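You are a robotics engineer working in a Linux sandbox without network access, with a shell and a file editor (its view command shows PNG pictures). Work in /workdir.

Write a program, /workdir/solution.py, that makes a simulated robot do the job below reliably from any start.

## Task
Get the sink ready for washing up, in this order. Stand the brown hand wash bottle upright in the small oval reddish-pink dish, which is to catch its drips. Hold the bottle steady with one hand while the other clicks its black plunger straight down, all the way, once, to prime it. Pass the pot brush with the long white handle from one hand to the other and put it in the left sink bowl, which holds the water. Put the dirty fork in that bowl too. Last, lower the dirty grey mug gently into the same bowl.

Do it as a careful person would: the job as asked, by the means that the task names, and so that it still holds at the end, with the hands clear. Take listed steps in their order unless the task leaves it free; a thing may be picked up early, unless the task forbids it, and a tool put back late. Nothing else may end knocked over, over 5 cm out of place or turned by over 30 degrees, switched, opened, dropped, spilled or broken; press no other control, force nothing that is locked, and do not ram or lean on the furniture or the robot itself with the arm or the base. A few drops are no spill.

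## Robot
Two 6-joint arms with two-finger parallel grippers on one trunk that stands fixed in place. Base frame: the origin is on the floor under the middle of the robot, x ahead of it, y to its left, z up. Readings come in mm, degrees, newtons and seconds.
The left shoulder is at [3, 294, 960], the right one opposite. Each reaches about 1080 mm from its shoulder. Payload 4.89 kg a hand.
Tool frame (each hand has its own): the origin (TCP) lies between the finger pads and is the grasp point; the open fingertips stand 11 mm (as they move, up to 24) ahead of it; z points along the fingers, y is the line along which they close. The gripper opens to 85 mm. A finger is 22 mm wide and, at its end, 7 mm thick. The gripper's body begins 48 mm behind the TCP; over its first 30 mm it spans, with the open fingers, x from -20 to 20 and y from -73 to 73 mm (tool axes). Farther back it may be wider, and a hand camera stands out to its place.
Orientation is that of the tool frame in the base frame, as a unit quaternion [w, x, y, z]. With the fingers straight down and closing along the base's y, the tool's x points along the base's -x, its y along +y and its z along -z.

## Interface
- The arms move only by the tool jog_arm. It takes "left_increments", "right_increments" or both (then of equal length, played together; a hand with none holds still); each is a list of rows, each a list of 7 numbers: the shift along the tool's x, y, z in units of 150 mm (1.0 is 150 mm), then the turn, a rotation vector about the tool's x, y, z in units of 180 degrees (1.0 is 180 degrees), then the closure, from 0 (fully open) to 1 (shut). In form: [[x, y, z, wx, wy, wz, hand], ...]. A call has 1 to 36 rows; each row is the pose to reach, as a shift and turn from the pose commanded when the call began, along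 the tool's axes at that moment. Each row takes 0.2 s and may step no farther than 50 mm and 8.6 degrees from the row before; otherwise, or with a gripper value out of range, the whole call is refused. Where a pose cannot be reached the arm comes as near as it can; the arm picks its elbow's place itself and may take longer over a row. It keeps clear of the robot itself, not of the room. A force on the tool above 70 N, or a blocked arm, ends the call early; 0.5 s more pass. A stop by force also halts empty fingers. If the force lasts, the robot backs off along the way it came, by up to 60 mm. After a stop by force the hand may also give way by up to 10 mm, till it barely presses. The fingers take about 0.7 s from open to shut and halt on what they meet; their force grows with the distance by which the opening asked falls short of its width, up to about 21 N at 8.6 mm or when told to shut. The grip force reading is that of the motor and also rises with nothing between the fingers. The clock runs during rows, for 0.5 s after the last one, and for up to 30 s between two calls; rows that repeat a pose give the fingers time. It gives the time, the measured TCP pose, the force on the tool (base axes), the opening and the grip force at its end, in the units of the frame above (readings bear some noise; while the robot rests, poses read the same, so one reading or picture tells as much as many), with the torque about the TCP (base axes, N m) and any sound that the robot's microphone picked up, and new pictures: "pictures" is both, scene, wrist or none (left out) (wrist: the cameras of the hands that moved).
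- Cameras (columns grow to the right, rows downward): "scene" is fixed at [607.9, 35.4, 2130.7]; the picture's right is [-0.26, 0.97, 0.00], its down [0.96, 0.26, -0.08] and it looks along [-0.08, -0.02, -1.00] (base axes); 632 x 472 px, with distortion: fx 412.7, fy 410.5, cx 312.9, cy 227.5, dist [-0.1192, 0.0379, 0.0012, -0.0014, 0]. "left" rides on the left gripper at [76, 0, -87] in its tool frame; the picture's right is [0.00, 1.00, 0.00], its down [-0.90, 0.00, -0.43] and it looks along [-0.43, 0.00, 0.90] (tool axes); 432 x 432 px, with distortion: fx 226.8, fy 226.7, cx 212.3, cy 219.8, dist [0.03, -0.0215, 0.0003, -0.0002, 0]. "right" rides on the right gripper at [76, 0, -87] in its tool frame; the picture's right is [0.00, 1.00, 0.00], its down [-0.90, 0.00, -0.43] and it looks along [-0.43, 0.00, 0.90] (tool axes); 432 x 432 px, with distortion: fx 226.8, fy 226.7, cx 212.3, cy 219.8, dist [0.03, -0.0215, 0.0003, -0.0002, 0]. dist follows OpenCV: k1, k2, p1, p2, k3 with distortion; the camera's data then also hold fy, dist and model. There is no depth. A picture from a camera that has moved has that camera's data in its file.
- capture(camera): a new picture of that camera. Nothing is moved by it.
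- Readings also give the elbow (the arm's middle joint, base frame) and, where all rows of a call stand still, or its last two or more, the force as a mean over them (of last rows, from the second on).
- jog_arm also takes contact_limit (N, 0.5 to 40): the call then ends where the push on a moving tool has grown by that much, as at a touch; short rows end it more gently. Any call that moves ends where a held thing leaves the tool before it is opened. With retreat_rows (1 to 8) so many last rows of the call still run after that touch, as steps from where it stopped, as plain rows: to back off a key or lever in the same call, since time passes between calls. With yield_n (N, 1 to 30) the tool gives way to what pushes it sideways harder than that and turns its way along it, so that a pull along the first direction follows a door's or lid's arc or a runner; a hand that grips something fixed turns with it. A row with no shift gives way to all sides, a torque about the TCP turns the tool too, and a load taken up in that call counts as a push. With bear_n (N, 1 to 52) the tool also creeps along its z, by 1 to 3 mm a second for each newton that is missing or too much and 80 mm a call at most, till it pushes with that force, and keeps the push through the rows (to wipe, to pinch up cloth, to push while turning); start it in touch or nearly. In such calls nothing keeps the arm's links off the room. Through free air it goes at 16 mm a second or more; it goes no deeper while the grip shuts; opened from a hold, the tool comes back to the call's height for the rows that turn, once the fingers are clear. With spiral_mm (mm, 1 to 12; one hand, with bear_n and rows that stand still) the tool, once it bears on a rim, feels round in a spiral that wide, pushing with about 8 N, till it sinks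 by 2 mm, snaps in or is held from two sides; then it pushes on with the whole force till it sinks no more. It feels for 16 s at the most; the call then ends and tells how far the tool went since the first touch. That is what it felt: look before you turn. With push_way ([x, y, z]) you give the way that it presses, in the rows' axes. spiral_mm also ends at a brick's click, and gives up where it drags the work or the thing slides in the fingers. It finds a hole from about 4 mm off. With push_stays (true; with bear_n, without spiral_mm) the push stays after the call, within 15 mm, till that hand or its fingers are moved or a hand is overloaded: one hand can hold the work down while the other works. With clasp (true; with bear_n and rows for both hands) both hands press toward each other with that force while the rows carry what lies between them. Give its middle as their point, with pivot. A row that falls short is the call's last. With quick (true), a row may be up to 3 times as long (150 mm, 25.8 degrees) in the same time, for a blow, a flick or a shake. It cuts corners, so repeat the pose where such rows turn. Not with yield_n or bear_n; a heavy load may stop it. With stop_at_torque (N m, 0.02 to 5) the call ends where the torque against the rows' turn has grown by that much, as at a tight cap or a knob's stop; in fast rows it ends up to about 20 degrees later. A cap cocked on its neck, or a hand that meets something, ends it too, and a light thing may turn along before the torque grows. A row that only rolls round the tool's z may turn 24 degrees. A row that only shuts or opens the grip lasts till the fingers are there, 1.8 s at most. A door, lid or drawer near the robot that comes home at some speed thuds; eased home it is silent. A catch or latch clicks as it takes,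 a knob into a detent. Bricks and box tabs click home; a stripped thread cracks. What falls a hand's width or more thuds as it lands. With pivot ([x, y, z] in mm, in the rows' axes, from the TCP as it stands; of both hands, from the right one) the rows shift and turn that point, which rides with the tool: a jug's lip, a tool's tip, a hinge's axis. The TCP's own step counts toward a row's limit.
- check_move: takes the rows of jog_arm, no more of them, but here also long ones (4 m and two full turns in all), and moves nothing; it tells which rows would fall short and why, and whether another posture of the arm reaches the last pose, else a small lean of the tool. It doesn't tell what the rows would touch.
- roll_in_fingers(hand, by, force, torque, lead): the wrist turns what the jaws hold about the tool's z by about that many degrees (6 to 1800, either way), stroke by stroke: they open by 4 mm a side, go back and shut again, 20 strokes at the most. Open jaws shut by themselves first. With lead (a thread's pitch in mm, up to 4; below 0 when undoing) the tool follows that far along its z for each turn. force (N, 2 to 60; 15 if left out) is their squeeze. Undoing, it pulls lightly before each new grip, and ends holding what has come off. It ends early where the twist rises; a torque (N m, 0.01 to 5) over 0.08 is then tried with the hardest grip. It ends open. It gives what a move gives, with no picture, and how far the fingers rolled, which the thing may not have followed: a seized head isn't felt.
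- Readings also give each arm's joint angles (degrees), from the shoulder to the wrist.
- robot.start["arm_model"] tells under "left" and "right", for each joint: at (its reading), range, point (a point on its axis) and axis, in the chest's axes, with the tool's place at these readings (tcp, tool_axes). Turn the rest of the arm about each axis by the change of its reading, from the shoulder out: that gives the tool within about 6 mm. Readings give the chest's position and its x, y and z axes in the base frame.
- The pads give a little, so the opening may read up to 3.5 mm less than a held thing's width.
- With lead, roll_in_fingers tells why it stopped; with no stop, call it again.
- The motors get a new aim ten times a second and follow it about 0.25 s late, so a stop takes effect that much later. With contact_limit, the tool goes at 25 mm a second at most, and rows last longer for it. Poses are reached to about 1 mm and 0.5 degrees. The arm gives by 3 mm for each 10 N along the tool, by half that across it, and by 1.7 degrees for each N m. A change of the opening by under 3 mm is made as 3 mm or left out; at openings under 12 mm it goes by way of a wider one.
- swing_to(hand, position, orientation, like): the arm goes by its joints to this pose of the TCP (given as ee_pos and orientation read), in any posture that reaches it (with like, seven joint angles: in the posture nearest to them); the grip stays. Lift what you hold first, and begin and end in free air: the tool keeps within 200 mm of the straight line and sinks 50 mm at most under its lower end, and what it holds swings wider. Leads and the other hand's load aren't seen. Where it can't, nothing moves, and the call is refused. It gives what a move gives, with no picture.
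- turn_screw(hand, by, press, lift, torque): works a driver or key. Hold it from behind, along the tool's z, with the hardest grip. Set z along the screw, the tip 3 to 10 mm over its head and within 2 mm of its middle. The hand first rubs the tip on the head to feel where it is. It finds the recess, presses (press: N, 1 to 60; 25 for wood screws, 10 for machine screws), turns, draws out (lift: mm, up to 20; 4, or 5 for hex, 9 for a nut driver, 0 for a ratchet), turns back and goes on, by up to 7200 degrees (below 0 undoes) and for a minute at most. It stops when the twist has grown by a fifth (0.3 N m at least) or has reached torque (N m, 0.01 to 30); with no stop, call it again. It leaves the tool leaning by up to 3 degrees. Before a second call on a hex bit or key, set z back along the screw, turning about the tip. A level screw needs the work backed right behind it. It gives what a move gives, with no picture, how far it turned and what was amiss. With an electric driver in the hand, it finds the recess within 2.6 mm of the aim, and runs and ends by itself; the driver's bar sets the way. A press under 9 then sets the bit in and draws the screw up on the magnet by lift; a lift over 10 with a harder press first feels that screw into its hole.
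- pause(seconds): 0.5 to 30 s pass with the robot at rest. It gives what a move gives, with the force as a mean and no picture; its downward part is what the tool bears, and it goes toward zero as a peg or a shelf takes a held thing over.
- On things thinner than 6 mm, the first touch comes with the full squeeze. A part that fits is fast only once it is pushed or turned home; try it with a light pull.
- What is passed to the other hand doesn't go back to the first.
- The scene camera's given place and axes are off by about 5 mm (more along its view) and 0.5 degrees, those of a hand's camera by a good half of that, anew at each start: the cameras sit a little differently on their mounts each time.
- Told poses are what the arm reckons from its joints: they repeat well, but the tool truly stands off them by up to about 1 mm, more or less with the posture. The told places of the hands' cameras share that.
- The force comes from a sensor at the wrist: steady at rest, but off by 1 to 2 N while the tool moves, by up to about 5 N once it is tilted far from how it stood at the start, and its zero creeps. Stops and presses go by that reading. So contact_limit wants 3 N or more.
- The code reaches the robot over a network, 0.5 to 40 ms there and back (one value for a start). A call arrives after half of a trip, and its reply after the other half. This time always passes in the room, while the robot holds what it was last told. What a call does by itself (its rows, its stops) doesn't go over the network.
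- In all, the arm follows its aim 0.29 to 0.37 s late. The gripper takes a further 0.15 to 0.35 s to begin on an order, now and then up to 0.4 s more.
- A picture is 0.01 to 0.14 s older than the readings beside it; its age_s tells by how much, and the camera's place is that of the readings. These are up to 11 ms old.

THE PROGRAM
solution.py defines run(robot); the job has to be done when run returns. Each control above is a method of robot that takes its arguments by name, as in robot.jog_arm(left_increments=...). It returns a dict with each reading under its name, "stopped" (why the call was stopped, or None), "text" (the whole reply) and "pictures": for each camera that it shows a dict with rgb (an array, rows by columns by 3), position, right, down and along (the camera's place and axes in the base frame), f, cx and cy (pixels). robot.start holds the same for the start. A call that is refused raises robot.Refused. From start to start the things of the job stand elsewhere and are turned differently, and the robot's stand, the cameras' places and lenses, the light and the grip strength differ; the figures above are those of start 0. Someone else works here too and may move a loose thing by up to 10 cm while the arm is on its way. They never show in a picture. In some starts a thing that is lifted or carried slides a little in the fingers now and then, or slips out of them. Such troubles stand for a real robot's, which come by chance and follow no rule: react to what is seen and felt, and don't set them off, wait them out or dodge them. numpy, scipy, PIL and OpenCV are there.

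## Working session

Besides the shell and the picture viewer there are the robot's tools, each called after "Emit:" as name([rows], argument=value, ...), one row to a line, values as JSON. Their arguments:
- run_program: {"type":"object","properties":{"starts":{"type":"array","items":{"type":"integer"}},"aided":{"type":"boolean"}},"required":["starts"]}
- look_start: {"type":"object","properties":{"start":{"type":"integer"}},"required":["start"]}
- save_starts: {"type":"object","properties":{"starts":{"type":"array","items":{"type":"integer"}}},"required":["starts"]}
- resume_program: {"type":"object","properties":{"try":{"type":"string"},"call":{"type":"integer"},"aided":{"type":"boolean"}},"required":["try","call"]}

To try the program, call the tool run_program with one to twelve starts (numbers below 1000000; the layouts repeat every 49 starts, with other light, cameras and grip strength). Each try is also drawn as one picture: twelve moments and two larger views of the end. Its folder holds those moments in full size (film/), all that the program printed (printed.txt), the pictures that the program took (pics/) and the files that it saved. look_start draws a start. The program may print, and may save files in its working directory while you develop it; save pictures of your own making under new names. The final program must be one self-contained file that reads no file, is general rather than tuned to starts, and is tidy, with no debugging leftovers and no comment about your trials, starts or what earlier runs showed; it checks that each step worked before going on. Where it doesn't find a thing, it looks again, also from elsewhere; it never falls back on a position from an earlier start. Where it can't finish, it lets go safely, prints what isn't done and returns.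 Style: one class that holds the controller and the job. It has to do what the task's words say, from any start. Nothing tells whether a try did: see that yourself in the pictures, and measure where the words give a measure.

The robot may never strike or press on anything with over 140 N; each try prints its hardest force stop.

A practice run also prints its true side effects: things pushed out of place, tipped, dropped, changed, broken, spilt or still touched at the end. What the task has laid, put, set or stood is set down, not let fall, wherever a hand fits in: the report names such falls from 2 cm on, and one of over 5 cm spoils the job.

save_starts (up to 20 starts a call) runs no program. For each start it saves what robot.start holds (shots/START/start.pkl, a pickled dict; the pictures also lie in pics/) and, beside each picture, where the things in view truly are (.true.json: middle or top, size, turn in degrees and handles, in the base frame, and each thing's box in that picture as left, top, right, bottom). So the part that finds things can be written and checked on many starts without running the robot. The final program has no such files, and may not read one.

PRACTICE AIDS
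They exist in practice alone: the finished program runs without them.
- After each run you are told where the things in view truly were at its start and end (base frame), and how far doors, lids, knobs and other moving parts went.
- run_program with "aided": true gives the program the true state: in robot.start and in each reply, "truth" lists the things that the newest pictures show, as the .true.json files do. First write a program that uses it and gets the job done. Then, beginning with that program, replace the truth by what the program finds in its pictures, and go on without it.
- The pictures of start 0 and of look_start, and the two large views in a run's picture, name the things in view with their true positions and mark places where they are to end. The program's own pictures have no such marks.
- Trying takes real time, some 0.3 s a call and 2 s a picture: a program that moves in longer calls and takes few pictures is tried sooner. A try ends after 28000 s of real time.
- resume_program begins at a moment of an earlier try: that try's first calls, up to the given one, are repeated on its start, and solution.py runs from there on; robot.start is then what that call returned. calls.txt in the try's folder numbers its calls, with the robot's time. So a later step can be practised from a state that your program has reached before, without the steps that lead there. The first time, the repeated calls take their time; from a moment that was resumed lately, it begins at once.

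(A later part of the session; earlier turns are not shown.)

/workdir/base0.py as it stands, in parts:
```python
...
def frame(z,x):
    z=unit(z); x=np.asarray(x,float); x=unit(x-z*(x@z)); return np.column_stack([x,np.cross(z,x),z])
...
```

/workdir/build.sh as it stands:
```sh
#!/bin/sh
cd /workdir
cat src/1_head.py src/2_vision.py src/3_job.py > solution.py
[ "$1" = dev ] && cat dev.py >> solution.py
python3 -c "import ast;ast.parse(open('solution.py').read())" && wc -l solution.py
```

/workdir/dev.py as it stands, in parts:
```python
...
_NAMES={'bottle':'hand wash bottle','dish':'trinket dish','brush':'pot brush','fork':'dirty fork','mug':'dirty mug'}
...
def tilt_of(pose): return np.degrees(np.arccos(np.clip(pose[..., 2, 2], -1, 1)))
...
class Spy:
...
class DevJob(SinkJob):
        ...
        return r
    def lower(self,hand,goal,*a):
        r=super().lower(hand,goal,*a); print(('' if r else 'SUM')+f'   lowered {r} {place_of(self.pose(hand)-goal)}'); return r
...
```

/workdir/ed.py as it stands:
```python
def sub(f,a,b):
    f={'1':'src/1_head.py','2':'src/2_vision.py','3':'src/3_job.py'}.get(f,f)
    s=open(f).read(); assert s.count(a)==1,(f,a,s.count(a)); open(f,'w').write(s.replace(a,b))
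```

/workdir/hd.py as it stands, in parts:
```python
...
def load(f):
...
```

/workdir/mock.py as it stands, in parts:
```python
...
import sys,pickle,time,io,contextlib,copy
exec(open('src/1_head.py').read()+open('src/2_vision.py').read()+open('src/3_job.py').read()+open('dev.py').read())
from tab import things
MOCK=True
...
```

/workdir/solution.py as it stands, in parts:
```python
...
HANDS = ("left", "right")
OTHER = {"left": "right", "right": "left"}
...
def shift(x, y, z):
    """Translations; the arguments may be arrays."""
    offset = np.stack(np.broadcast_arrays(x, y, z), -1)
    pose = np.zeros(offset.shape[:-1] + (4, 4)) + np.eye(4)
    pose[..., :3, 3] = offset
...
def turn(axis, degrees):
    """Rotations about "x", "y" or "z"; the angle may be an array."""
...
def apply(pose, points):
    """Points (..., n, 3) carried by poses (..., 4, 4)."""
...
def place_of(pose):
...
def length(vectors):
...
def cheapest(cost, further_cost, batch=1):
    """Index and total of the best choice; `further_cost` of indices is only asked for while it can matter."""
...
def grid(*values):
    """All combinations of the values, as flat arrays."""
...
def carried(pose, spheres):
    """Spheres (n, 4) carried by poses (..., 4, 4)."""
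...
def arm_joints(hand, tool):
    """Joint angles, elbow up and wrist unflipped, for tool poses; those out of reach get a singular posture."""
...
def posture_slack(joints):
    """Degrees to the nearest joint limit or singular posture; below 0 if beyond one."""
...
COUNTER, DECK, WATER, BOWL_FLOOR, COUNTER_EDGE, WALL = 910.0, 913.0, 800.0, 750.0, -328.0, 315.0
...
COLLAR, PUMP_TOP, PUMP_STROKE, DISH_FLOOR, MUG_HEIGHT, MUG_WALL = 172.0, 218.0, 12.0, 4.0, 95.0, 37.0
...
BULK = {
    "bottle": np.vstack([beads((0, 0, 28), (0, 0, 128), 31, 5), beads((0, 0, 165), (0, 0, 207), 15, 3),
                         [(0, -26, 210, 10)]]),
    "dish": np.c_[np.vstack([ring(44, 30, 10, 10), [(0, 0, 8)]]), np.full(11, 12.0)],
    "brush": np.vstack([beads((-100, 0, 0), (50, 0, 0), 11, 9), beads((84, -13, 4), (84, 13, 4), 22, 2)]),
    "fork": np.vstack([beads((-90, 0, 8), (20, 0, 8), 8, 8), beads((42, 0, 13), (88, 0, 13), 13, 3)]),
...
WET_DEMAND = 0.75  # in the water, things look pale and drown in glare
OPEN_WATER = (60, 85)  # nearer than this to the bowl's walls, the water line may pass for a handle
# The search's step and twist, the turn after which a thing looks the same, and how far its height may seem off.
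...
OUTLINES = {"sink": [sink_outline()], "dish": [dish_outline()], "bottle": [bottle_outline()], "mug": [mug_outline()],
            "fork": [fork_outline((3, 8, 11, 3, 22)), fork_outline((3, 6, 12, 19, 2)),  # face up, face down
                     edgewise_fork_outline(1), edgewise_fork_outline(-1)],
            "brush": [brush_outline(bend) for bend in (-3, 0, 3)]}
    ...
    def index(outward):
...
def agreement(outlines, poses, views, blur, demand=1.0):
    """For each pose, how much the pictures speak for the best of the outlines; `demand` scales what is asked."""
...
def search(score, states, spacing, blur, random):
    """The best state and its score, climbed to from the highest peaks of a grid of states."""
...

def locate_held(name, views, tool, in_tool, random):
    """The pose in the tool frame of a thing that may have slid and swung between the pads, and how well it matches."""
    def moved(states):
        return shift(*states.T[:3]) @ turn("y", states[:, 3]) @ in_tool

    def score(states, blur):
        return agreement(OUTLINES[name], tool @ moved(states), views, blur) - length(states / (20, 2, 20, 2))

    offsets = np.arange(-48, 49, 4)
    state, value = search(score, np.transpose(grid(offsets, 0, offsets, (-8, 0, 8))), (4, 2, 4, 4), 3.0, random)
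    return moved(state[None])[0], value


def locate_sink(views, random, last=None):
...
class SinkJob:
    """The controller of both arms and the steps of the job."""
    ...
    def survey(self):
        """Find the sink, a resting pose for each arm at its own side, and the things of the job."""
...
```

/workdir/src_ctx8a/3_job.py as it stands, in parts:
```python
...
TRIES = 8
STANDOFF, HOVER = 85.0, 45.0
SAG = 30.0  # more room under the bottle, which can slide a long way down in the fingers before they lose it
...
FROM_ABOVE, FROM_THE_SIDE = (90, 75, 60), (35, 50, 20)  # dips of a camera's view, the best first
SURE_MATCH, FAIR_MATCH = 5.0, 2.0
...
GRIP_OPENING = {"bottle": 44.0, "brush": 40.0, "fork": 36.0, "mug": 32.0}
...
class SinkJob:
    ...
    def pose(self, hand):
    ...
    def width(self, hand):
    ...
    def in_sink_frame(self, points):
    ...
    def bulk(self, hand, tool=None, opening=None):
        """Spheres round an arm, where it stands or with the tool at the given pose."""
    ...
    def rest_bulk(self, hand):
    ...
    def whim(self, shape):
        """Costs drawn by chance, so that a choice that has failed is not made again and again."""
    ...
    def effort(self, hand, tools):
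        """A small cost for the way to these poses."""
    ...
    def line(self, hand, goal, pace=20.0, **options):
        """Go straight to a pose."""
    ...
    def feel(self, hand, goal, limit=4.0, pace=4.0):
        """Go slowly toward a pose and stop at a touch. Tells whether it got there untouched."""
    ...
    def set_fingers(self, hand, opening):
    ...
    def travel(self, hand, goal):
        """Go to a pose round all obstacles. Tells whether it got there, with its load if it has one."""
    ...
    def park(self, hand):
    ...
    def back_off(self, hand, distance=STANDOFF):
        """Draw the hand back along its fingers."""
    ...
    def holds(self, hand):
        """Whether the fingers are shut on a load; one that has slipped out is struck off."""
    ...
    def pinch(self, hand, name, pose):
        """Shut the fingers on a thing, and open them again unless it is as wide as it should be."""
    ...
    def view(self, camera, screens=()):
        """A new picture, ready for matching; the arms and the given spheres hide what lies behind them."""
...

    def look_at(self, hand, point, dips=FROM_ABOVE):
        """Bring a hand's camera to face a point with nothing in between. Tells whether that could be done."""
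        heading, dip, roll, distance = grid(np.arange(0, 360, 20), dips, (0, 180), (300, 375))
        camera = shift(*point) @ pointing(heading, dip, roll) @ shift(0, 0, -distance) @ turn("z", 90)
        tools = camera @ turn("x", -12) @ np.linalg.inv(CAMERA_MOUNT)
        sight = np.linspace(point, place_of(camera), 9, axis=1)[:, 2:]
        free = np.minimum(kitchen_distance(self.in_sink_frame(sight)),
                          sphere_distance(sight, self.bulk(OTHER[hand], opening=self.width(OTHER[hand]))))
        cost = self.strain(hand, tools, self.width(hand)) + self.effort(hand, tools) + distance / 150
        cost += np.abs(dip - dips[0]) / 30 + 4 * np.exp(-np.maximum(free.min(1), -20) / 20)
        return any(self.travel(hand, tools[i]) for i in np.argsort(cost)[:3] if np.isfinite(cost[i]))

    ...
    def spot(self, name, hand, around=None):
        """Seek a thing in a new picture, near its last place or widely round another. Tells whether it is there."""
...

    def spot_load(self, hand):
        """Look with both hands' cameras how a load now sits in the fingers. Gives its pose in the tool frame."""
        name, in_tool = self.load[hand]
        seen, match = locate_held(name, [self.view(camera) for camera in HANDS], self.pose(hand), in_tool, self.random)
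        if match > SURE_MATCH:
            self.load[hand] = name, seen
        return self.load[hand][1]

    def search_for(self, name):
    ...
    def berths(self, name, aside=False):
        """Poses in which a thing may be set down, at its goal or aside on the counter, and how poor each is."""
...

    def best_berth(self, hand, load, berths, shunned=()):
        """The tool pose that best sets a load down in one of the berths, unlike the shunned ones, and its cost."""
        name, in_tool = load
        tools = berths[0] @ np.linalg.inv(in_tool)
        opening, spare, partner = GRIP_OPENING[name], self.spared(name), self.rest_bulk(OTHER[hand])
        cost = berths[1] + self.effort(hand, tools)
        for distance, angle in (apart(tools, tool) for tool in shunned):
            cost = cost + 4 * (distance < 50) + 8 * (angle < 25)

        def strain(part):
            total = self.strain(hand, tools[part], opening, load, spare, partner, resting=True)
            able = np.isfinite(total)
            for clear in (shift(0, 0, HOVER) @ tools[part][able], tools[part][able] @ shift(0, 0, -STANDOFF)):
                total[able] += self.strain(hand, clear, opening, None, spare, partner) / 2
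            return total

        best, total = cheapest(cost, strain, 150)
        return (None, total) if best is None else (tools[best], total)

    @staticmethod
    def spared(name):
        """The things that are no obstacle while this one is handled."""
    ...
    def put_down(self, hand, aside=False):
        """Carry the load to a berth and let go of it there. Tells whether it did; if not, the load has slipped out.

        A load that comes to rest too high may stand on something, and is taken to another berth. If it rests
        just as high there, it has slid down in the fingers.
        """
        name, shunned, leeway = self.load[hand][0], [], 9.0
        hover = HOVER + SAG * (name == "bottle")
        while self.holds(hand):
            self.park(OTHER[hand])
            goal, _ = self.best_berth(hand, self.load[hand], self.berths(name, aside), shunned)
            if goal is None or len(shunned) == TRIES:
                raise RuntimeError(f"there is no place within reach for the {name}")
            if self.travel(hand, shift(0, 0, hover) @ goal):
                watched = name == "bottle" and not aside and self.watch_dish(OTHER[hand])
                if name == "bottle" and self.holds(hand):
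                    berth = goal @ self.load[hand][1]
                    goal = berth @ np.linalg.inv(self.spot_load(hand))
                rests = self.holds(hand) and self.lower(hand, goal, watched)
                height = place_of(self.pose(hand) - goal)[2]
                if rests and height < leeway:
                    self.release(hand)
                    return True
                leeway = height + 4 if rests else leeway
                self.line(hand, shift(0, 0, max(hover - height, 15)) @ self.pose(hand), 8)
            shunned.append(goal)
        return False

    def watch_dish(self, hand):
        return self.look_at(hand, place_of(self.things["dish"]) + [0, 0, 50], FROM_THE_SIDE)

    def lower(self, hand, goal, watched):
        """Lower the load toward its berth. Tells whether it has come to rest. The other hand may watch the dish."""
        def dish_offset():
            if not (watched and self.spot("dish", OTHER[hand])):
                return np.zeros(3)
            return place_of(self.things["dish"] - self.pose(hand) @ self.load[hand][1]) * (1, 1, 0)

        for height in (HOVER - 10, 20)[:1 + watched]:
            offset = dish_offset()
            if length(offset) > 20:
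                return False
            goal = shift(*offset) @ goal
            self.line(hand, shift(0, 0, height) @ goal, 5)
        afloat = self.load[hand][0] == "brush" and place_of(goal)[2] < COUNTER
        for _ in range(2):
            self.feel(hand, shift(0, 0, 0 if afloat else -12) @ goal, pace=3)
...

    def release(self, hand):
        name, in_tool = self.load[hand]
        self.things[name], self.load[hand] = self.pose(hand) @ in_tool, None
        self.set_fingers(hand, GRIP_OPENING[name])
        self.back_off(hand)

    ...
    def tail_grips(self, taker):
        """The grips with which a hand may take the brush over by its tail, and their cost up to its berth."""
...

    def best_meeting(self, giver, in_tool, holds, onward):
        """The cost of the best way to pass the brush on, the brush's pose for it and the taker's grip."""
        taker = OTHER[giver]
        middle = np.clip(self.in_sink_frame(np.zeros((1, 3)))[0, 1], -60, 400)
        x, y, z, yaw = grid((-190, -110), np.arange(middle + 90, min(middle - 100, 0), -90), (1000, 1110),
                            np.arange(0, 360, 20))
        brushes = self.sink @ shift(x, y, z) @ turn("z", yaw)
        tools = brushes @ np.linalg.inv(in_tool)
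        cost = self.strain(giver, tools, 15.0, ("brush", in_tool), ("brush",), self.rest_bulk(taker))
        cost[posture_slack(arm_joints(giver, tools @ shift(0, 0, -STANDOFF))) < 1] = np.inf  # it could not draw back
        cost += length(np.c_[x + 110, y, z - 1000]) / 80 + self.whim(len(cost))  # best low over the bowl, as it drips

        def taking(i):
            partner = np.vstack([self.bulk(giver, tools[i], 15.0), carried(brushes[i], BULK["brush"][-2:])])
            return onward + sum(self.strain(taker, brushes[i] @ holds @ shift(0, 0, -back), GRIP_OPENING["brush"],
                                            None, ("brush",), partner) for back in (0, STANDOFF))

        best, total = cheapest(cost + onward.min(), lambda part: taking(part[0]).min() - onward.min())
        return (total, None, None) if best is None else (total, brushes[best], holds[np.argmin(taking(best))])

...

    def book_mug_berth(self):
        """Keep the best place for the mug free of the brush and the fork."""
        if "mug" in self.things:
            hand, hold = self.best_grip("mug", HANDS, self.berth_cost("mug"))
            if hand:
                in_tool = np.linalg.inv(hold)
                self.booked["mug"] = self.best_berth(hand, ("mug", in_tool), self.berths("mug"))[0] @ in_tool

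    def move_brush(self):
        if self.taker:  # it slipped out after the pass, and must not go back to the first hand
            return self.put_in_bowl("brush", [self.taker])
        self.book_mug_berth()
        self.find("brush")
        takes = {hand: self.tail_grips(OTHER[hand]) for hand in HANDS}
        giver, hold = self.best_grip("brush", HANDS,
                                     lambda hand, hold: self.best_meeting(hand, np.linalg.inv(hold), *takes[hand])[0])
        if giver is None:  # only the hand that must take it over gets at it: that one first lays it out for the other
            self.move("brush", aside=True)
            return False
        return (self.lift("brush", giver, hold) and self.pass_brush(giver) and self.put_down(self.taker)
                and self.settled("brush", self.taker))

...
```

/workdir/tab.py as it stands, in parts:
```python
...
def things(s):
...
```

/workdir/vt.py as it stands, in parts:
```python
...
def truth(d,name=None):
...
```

```bash
cd /workdir && cat > e9.py <<'E'
from ed import sub
sub('2','''def locate_held(name, views, tool, in_tool, random):
    """The pose in the tool frame of a thing that may have slid and swung between the pads, and how well it matches."""
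    def moved(states):
        return shift(*states.T[:3]) @ turn("y", states[:, 3]) @ in_tool

    def score(states, blur):
        return agreement(OUTLINES[name], tool @ moved(states), views, blur) - length(states / (20, 2, 20, 2))

    offsets = np.arange(-48, 49, 4)
    state, value = search(score, np.transpose(grid(offsets, 0, offsets, (-8, 0, 8))), (4, 2, 4, 4), 3.0, random)
    return moved(state[None])[0], value
''','''def locate_held(name, views, tool, in_tool, random):
    """The pose in the tool frame of a thing that may have slid and swung between the pads, and how well it matches."""
    def moved(states):
        x, y, z, swing, lean, spin = states.T
        return turn("y", swing) @ turn("z", lean) @ turn("x", spin) @ shift(x, y, z) @ in_tool

    def score(states, blur):
        return agreement(OUTLINES[name], tool @ moved(states), views, blur, HELD_DEMAND) - length(states / PLAY)

    states = grid(np.arange(-40, 41, 5), 0, np.arange(-15, 16, 5), np.arange(-48, 49, 4), np.arange(-9, 10, 3), 0)
    state, value = search(score, np.transpose(states), (5, 2, 5, 4, 3, 8), 3.0, random)
    return moved(state[None])[0], value
''')
sub('2','''OPEN_WATER = (60, 85)''','''HELD_DEMAND = 0.5  # a thing in the fingers is known to be there
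PLAY = (20, 3, 15, 20, 8, 30)  # how readily it shifts along the tool's x, y and z and turns about its y, z and x
OPEN_WATER = (60, 85)''')
sub('3','''    def look_at(self, hand, point, dips=FROM_ABOVE):
        """Bring a hand's camera to face a point with nothing in between. Tells whether that could be done."""
''','''    def look_at(self, hand, point, dips=FROM_ABOVE, along=(0, 0, 0), partner=None):
        """Bring a hand's camera to face a point with nothing in between, best `along` a line if one is given.

        Tells whether that could be done.
        """
''')
sub('3','''        cost = self.strain(hand, tools, self.width(hand)) + self.effort(hand, tools) + distance / 150
        cost += np.abs(dip - dips[0]) / 30 + 4 * np.exp(-np.maximum(free.min(1), -20) / 20)
''','''        cost = self.strain(hand, tools, self.width(hand), partner=partner) + self.effort(hand, tools) + distance / 150
        cost += np.abs(dip - dips[0]) / 30 + 4 * np.exp(-np.maximum(free.min(1), -20) / 20)
        cost -= 8 * np.abs(camera[:, :3, 2] @ along)
''')
sub('3','''    def spot_load(self, hand):
        """Look with both hands' cameras how a load now sits in the fingers. Gives its pose in the tool frame."""
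        name, in_tool = self.load[hand]
        seen, match = locate_held(name, [self.view(camera) for camera in HANDS], self.pose(hand), in_tool, self.random)
        if match > SURE_MATCH:
            self.load[hand] = name, seen
        return self.load[hand][1]
''','''    def watch(self, hand, point, ahead=()):
        """Let the other hand's camera face a hand's load from the side, clear of the tool poses that lie ahead."""
        sweep = np.vstack([self.bulk(hand, tool) for tool in (self.pose(hand), *ahead)])
        self.look_at(OTHER[hand], point, FROM_THE_SIDE, self.pose(hand)[:3, 1], sweep)

    def spot_load(self, hand):
        """Look with both hands' cameras how a load now sits in the fingers. Gives its pose."""
        name, in_tool = self.load[hand]
        seen, match = locate_held(name, [self.view(camera) for camera in HANDS], self.pose(hand), in_tool, self.random)
        if match > SURE_MATCH:
            self.load[hand] = name, seen
        return self.pose(hand) @ self.load[hand][1]
''')
sub('3','''    def best_berth(self, hand, load, berths, shunned=()):
        """The tool pose that best sets a load down in one of the berths, unlike the shunned ones, and its cost."""
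        name, in_tool = load
        tools = berths[0] @ np.linalg.inv(in_tool)
        opening, spare, partner = GRIP_OPENING[name], self.spared(name), self.rest_bulk(OTHER[hand])
        cost = berths[1] + self.effort(hand, tools)
        for distance, angle in (apart(tools, tool) for tool in shunned):
            cost = cost + 4 * (distance < 50) + 8 * (angle < 25)

        def strain(part):
            total = self.strain(hand, tools[part], opening, load, spare, partner, resting=True)
            able = np.isfinite(total)
            for clear in (shift(0, 0, HOVER) @ tools[part][able], tools[part][able] @ shift(0, 0, -STANDOFF)):
                total[able] += self.strain(hand, clear, opening, None, spare, partner) / 2
            return total

        best, total = cheapest(cost, strain, 150)
        return (None, total) if best is None else (tools[best], total)
''','''    def berth_strain(self, hand, load, tools, partner=None):
        """The strain of coming down to these tool poses with a load, and of drawing back without it."""
        opening, spare = GRIP_OPENING[load[0]], self.spared(load[0])
        total = self.strain(hand, tools, opening, load, spare, partner, resting=True)
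        able = np.isfinite(total)
        for clear in (shift(0, 0, HOVER) @ tools[able], tools[able] @ shift(0, 0, -STANDOFF)):
            total[able] += self.strain(hand, clear, opening, None, spare, partner) / 2
        return total

    def best_berth(self, hand, load, berths, shunned=()):
        """The tool pose that best sets a load down in one of the berths, unlike the shunned ones, and its cost."""
        tools, partner = berths[0] @ np.linalg.inv(load[1]), self.rest_bulk(OTHER[hand])
        cost = berths[1] + self.effort(hand, tools)
        for distance, angle in (apart(tools, tool) for tool in shunned):
            cost = cost + 4 * (distance < 50) + 8 * (angle < 25)
        best, total = cheapest(cost, lambda part: self.berth_strain(hand, load, tools[part], partner), 150)
        return (None, total) if best is None else (tools[best], total)
''')
s=open('src/3_job.py').read()
a=s.index('        name, shunned, leeway = self.load[hand][0], [], 9.0'); b=s.index('    def release(self, hand):')
s=s[:a]+'''        name, shunned, leeway = self.load[hand][0], [], 9.0
        hover, into_dish = HOVER + SAG * (name == "bottle"), name == "bottle" and not aside
        while self.holds(hand):
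            self.park(OTHER[hand])
            goal, _ = self.best_berth(hand, self.load[hand], self.berths(name, aside), shunned)
            if goal is None or len(shunned) == TRIES:
                raise RuntimeError(f"there is no place within reach for the {name}")
            shunned.append(goal)
            if not self.travel(hand, shift(0, 0, hover) @ goal):
                continue
            aim = self.guide_bottle(hand, goal) if into_dish else goal
            if aim is not None and self.lower(hand, aim):
                height = place_of(self.pose(hand) - aim)[2]
                if self.bottle_sits(hand) if into_dish else height < leeway:
                    self.release(hand)
                    return True
                leeway = height + 4
            self.line(hand, shift(0, 0, max(hover - place_of(self.pose(hand) - goal)[2], 15)) @ self.pose(hand), 8)
        return False

    def guide_bottle(self, hand, goal):
        """Bring the bottle upright close over the dish, with both in view. Gives the tool pose that sets it down.

        Gives None where the dish has been moved or the bottle sits so that this takes a new plan.
        """
        berth = goal @ self.load[hand][1]
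        self.watch(hand, place_of(berth) + [0, 0, 70], (goal, goal @ shift(0, 0, -STANDOFF)))
        for height in (HOVER - 10, 20):
            if not self.holds(hand):
                return None
            self.spot_load(hand)
            self.spot("dish", OTHER[hand])
            offset = place_of(self.things["dish"] - berth) * (1, 1, 0)
            goal = shift(*offset) @ berth @ np.linalg.inv(self.load[hand][1])
            if length(offset) > 20 or np.isinf(self.berth_strain(hand, self.load[hand], goal[None])[0]):
                return None
            self.line(hand, shift(0, 0, height) @ goal, 5)
        return goal

    def bottle_sits(self, hand):
        """Whether the held bottle is seen to stand upright on the floor of the dish."""
        bottle = self.spot_load(hand)
        self.spot("dish", OTHER[hand])
        offset = place_of(bottle - self.things["dish"] @ shift(0, 0, DISH_FLOOR))
        return length(offset[:2]) < 15 and offset[2] < 9 and bottle[2, 2] > np.cos(np.radians(6))

    def lower(self, hand, goal):
        """Lower the load toward its berth till it comes to rest. Tells whether it is still held."""
        afloat = self.load[hand][0] == "brush" and place_of(goal)[2] < COUNTER
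        self.line(hand, shift(0, 0, min(HOVER - 10, place_of(self.pose(hand) - goal)[2])) @ goal, 5)
        for _ in range(2):
            self.feel(hand, shift(0, 0, 0 if afloat else -12) @ goal, pace=3)
            if not self.holds(hand) or place_of(self.pose(hand) - goal)[2] < 4:
                break
        return self.holds(hand)

'''+s[b:]
a=s.index('    def best_meeting('); b=s.index('    def book_mug_berth(')
s=s[:a]+'''    def taking_strain(self, giver, tool, brush, holds):
        """The strain of each of the other hand's grips on a brush that a hand holds out."""
        partner = np.vstack([self.bulk(giver, tool, 15.0), carried(brush, BULK["brush"][-2:])])
        return sum(self.strain(OTHER[giver], brush @ holds @ shift(0, 0, -back), GRIP_OPENING["brush"], None,
                               ("brush",), partner) for back in (0, STANDOFF))

    def best_meeting(self, giver, in_tool, holds, onward):
        """The tool pose in which a hand best holds the brush out to the other one, and its cost."""
        middle = np.clip(self.in_sink_frame(np.zeros((1, 3)))[0, 1], -60, 400)
        x, y, z, yaw = grid((-190, -110), np.arange(middle + 90, min(middle - 100, 0), -90), (1000, 1110),
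                            np.arange(0, 360, 20))
        brushes = self.sink @ shift(x, y, z) @ turn("z", yaw)
        tools = brushes @ np.linalg.inv(in_tool)
        cost = self.strain(giver, tools, 15.0, ("brush", in_tool), ("brush",), self.rest_bulk(OTHER[giver]))
        cost[posture_slack(arm_joints(giver, tools @ shift(0, 0, -STANDOFF))) < 1] = np.inf  # it could not draw back
        cost += length(np.c_[x + 110, y, z - 1000]) / 80 + self.whim(len(cost))  # best low over the bowl, as it drips

        def taking(part):
            return np.min(onward - onward.min() + self.taking_strain(giver, tools[part[0]], brushes[part[0]], holds))

        best, total = cheapest(cost + onward.min(), taking)
        return (None, total) if best is None else (tools[best], total)

    def pass_brush(self, giver):
        """Hand the brush over in the air. Tells whether the other hand has it.

        If not, it has slipped out, or it sat so badly in the fingers that it has been laid down for a new grip.
        """
        taker = OTHER[giver]
        self.set_fingers(taker, GRIP_OPENING["brush"])
        takes = self.tail_grips(taker)
        for _ in range(2):
            self.park(taker)
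            meeting, _ = self.best_meeting(giver, self.load[giver][1], *takes)
            if meeting is not None and self.travel(giver, meeting) and self.take_over(giver, *takes):
                self.taker, self.load[giver] = taker, None
                self.set_fingers(giver, GRIP_OPENING["brush"])
                self.back_off(giver)
                self.park(giver)
                return self.holds(taker)
            if not self.holds(giver):
                return False
        self.put_down(giver, aside=True)
        return False

    def take_over(self, giver, holds, onward):
        """Let the other hand look how the brush is held out, and shut on its tail. Tells whether it has a hold."""
        taker = OTHER[giver]
        self.watch(giver, place_of(self.pose(giver)))
        if not self.holds(giver):
            return False
        brush = self.spot_load(giver)
        cost = onward + self.taking_strain(giver, self.pose(giver), brush, holds)
        tool = brush @ holds[np.argmin(cost)]
        if np.isinf(cost.min()) or not self.travel(taker, tool @ shift(0, 0, -STANDOFF)):
            return False
        self.feel(taker, tool, limit=6)
        if apart(self.pose(taker), tool)[0] < 8 and self.pinch(taker, "brush", brush):
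            return True
        self.line(taker, tool @ shift(0, 0, -STANDOFF), 12)
        return False

'''+s[b:]
s=s.replace("self.best_meeting(hand, np.linalg.inv(hold), *takes[hand])[0])","self.best_meeting(hand, np.linalg.inv(hold), *takes[hand])[1])")
open('src/3_job.py','w').write(s)
E
python3 e9.py && ./build.sh && awk 'length>120' solution.py; cat mock.py
```

```text
1467 solution.py
import os; os.environ['OMP_NUM_THREADS']=os.environ['OPENBLAS_NUM_THREADS']='1'
import sys,pickle,time,io,contextlib,copy
exec(open('src/1_head.py').read()+open('src/2_vision.py').read()+open('src/3_job.py').read()+open('dev.py').read())
from tab import things
MOCK=True
class Refused(Exception): pass
class Mock:
    Refused=Refused
    def __init__(s,n):
        s.start=pickle.load(open(f'shots/{n}/start.pkl','rb')); s.tr=copy.deepcopy(things(n)); s.start['truth']=list(s.tr.values()); s.rep=dict(s.start); s.t=0
        s.T={h:SinkJob.pose(type('x',(),{'reading':s.start}),h) for h in HANDS}; s.mingap=(99,None)
    def jog_arm(s,**kw):
        rep=dict(s.rep); rep['stopped']=None; rep['text']=''; rep['truth']=None
        fr=sys._getframe(1); st=[]
        while fr: st.append(fr.f_code.co_name); fr=fr.f_back
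        for h in HANDS:
            rows=kw.get(h+'_increments')
            if rows is None: continue
            rows=np.array(rows); assert 1<=len(rows)<=36 and np.isfinite(rows).all()
            P=shift(*(rows[:,:3]*150).T); P[:,:3,:3]=Rotation.from_rotvec(rows[:,3:6]*np.pi).as_matrix(); P=s.T[h]@P
            A=np.concatenate([[s.T[h]],P]); d,a=apart(A[:-1],A[1:])
            if d.max()>50 or a.max()>8.6: raise Refused(f'step {d.max()} {a.max()} {st}')
            q=arm_joints(h,A); 
            if posture_slack(q).min()<-4 or np.abs(np.diff(q,axis=0)).max()>30: print('!!! JUMP',np.abs(np.diff(q,axis=0)).max(0),st[:7])
            T=P[-1]
            if 'contact_limit' in kw and 'lower' in st:
                nm,inn=s.job.load[h]; z={'bottle':914,'brush':700 if (T@inn)[2,3]<900 else 924}.get(nm,750); dz=z-(T@inn)[2,3]
                if dz>0: T=shift(0,0,dz)@T; rep['stopped']='touch'
            if 'bear_n' in kw: T=shift(0,0,-17)@T
            rep[h+'_contact_force']=[0,0,26*('bear_n' in kw)]
            s.T[h]=T; s.t+=0.5+(0.2*len(rows) if 'contact_limit' not in kw else max(0.2*len(rows),d.sum()/25))
            rep[h+'_ee_pos']=list(T[:3,3]); rep[h+'_orientation']=list(np.roll(Rotation.from_matrix(T[:3,:3]).as_quat(),1))
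            rep[h+'_joint angles']=list(np.insert(arm_joints(h,T),2,0))
            w=85*(1-rows[-1,6])
            if w<1:
                w=rep[h+'_width'] if rep[h+'_width']<27 else 0
                if ('grasp' in st or 'take_over' in st) and 'set_fingers' in st:
                    f=sys._getframe(1)
                    while 'name' not in f.f_locals and f.f_code.co_name!='take_over': f=f.f_back
                    w={'bottle':25,'brush':14,'fork':7,'mug':3}[f.f_locals.get('name','brush')]
            rep[h+'_width']=w
        rep['t']=s.t; s.rep=rep; return rep
class MockJob(DevJob):
    def check_cameras(self): pass
    def spot_load(self,hand): return self.load[hand][1]
    def find_sink(self):
        b=self.robot.truth['left sink bowl']['top']; self.sink=shift(b[0],b[1],0.)
    def spot(self,name,hand,around=None):
        self.robot.n+=1
        if name not in self.things: self.things[name]=true_pose(name,self.robot.truth[_NAMES[name]])
        return True
def one(n,verbose=False):
    m=Mock(n); j=MockJob(Spy(m)); m.job=j; t=time.process_time()
    if verbose: j.run(); return
    buf=io.StringIO()
    with contextlib.redirect_stdout(buf):
        try: j.run()
        except Exception as e:
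            import traceback; print('Stopped: EXC',traceback.format_exc()[-600:])
    L=buf.getvalue().split('\n')
    _print(n,f'sim {m.t:.0f}s calls {j.robot.n} cpu {time.process_time()-t:.0f}',' '.join(l.split()[1][0]+l.split()[2][0].upper() for l in L if l.startswith('   grip')),'sep',[l.split('sep ')[1].split()[0] for l in L if 'berth' in l and 'sep' in l][1:],[l.strip() for l in L if 'Stopped' in l or 'Not done' in l or 'FAILED' in l or '!!!' in l or 'SUM' in l],flush=True)
    open(f'v/mock{n}.txt','w').write(buf.getvalue())
if __name__=='__main__':
    if len(sys.argv)==2: one(int(sys.argv[1]),True)
    else:
        import multiprocessing as mp
        with mp.Pool(2) as p: list(p.imap_unordered(one,range(int(sys.argv[1]),int(sys.argv[2])) if sys.argv[1]!='l' else map(int,sys.argv[2:])))
```

```bash
cd /workdir && python3 - <<'E'
from ed import sub
sub('3','''        self.line(hand, shift(0, 0, min(HOVER - 10, place_of(self.pose(hand) - goal)[2])) @ goal, 5)
''','')
s=open('mock.py').read().replace("def spot_load(self,hand): return self.load[hand][1]","def spot_load(self,hand): return self.pose(hand)@self.load[hand][1]")
open('mock.py','w').write(s)
s=open('dev.py').read()
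s=s.replace("    def lower(self,hand,goal,*a):",'''    true_in={}
    def spot_load(self,hand):
        if MOCK: return super().spot_load(hand)
        name,B=self.load[hand]; pics=[]; cap=self.robot
        def view(c):
            v=SinkJob.view(self,c); p=dict(self.robot.pic); p['position']=p['position']+self.pose(c)[:3,:3]@self.mount[c]; pics.append(p); return v
        self.view=view; P=super().spot_load(hand); del self.view
        t=self.robot.fresh.get(_NAMES[name]) or self.robot.truth.get(_NAMES[name]); tool=self.pose(hand)
        scr=np.vstack([self.bulk(h,opening=self.width(h)) for h in HANDS])
        _pk.dump(dict(pics=pics,screens=scr,tool=tool,true=self.true_in.get(name,B),believed=B,found=self.load[hand][1],t=t,pump=self.robot.truth.get('black hand wash pump'),hand=hand,name=name,width=self.width(hand),sink=self.sink,things=dict(self.things),tools={h:self.pose(h) for h in HANDS}),open(f'hd_{self.robot.n:03d}.pkl','wb'))
        m=np.array([[0,0,93.]] if name=='bottle' else [[-3,8,6.]])
        side=np.degrees(np.arccos(abs(np.array(pics[HANDS.index(OTHER[hand])]['along'])@tool[:3,1])))
        print(f'#{self.robot.n} HELD {name} change {apart(B,self.load[hand][1])[0]:.0f} mm {apart(B,self.load[hand][1])[1]:.0f} deg tilt {tilt_of(P):.0f} off-side {side:.0f}',t and f"centre err {apply(P,m)[0]-t['centre']} true tilt {t['tilt']}")
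        return P
    def bottle_sits(self,hand):
        r=super().bottle_sits(hand); P=self.pose(hand)@self.load[hand][1]
        print(('' if r else 'SUM')+f"   sits {r} {place_of(P-self.things['dish'])} tilt {tilt_of(P):.1f}"); return r
    def take_over(self,giver,*a):
        r=super().take_over(giver,*a); print(('' if r else 'SUM')+f'   take {r} w {self.width(OTHER[giver])}'); return r
    def lower(self,hand,goal,*a):''')
open('dev.py','w').write(s)
E
cat > scen6.py <<'E'


# ======================= SWUNG THINGS (dev only) =======================
class SwingJob(DevJob):
    def lift(self,name,hand,hold):
        ok=super().lift(name,hand,hold); R=self.R
        if ok and name=='bottle' and name not in self.true_in:
            true=self.true_in[name]=self.load[hand][1]
            self.wrong=np.linalg.inv(shift(0,0,R.uniform(-8,8))@turn('y',R.uniform(-14,14))@turn('z',R.uniform(-7,7))@turn('x',R.uniform(-12,12)))@true@shift(0,0,R.uniform(0,30))
            self.line(hand,shift(0,0,25)@self.pose(hand)); self.load[hand]=name,self.wrong
        if ok and name=='brush' and name not in self.true_in:
            giver,taker=hand,OTHER[hand]; B=self.true_in[name]=self.load[hand][1]; takes=self.tail_grips(taker); self.set_fingers(taker,40.); total=0
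            for k in range(R.integers(1,4)):
                true=self.true_in[name]; self.park(taker); self.failures=k
                self.load[giver]=name,true
                if self.travel(giver,self.best_meeting(giver,B,*takes)[0]):
                    self.watch(giver,place_of(self.pose(giver))); self.load[giver]=name,B; self.spot_load(giver); self.load[giver]=name,true
                self.park(taker); self.failures=0
                G=self.best_meeting(giver,true,*takes)[0]
                if G is None or not self.travel(giver,G): break
                brush=G@true; tool=brush@takes[0][np.argmin(takes[1]+self.taking_strain(giver,G,brush,takes[0]))]
                if not self.travel(taker,tool@shift(0,0,-STANDOFF)): break
                self.feel(taker,tool,limit=6)
                if not self.pinch(taker,name,brush): self.back_off(taker); break
                G=self.pose(giver); a=R.uniform(9,13); total+=a; M=G@turn('y',-np.sign(B[0,0])*a)@np.linalg.inv(G)
                T=self.pose(taker); M=shift(*(M@G@true)[:3,0]*R.uniform(-5,4))@M
                self.set_fingers(giver,self.width(giver)+5); self.line(taker,M@T,3); self.set_fingers(giver,0.)
                self.true_in[name]=np.linalg.inv(self.pose(giver))@self.pose(taker)@self.load[taker][1]
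                self.load[taker]=None; self.set_fingers(taker,40.); self.back_off(taker)
                if not self.holds(giver): return False
            self.load[giver]=name,B; print('RES swung by',round(total))
        return ok
    def run(self):
        self.R=np.random.default_rng(int(self.robot.start['pictures']['left']['rgb'].sum())); self.true_in={}
        self.survey()
        for step in (self.stand_bottle,self.move_brush):
            self.failures=0
            while not step() and self.failures<4: self.failures+=1
            print('RES',step.__name__,self.failures)
        for h in HANDS: self.park(h)
def print(*a,**k):
    t=' '.join(str(x) for x in a); open('log.txt','a').write(t+'\n')
    if t.startswith(('RES','The','SUM')): _print(t[:200])
def run(robot):
    job=SwingJob(Spy(robot)); job.run()
E
./build.sh dev && cat scen6.py >> solution.py && timeout 570 python3 mock.py l 1 10 16 46 0 2 5 32 38 2>&1 | cut -c1-300
```

```text
1589 solution.py
10 sim 330s calls 151 cpu 47 bR bL bR bL fR mR sep ['60', '180', '17', '30'] ['route right margin 30 FAILED 4.4s', 'route right margin 30 FAILED 3.9s']
1 sim 295s calls 133 cpu 51 bL bR bR fL mL sep ['186', '22', '59'] ['route left margin 30 FAILED 5.0s', 'route left margin 30 FAILED 2.9s']
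16 sim 280s calls 132 cpu 45 bR bR bR fR mL sep ['311', '22', '25'] []
46 sim 284s calls 133 cpu 48 bR bR bR fR mL sep ['272', '22', '27'] []
0 sim 285s calls 131 cpu 53 bR bR bR fR mL sep ['193', '20', '29'] []
2 sim 285s calls 134 cpu 48 bR bR bR fR mL sep ['279', '30', '26'] []
32 sim 282s calls 133 cpu 38 bR bR bR fR mL sep ['252', '34', '12'] []
5 sim 271s calls 133 cpu 39 bR bR bR fR mL sep ['372', '17', '30'] []
38 sim 286s calls 133 cpu 46 bR bR bR fR mL sep ['260', '68', '16'] ['route right margin 30 FAILED 3.8s']
```

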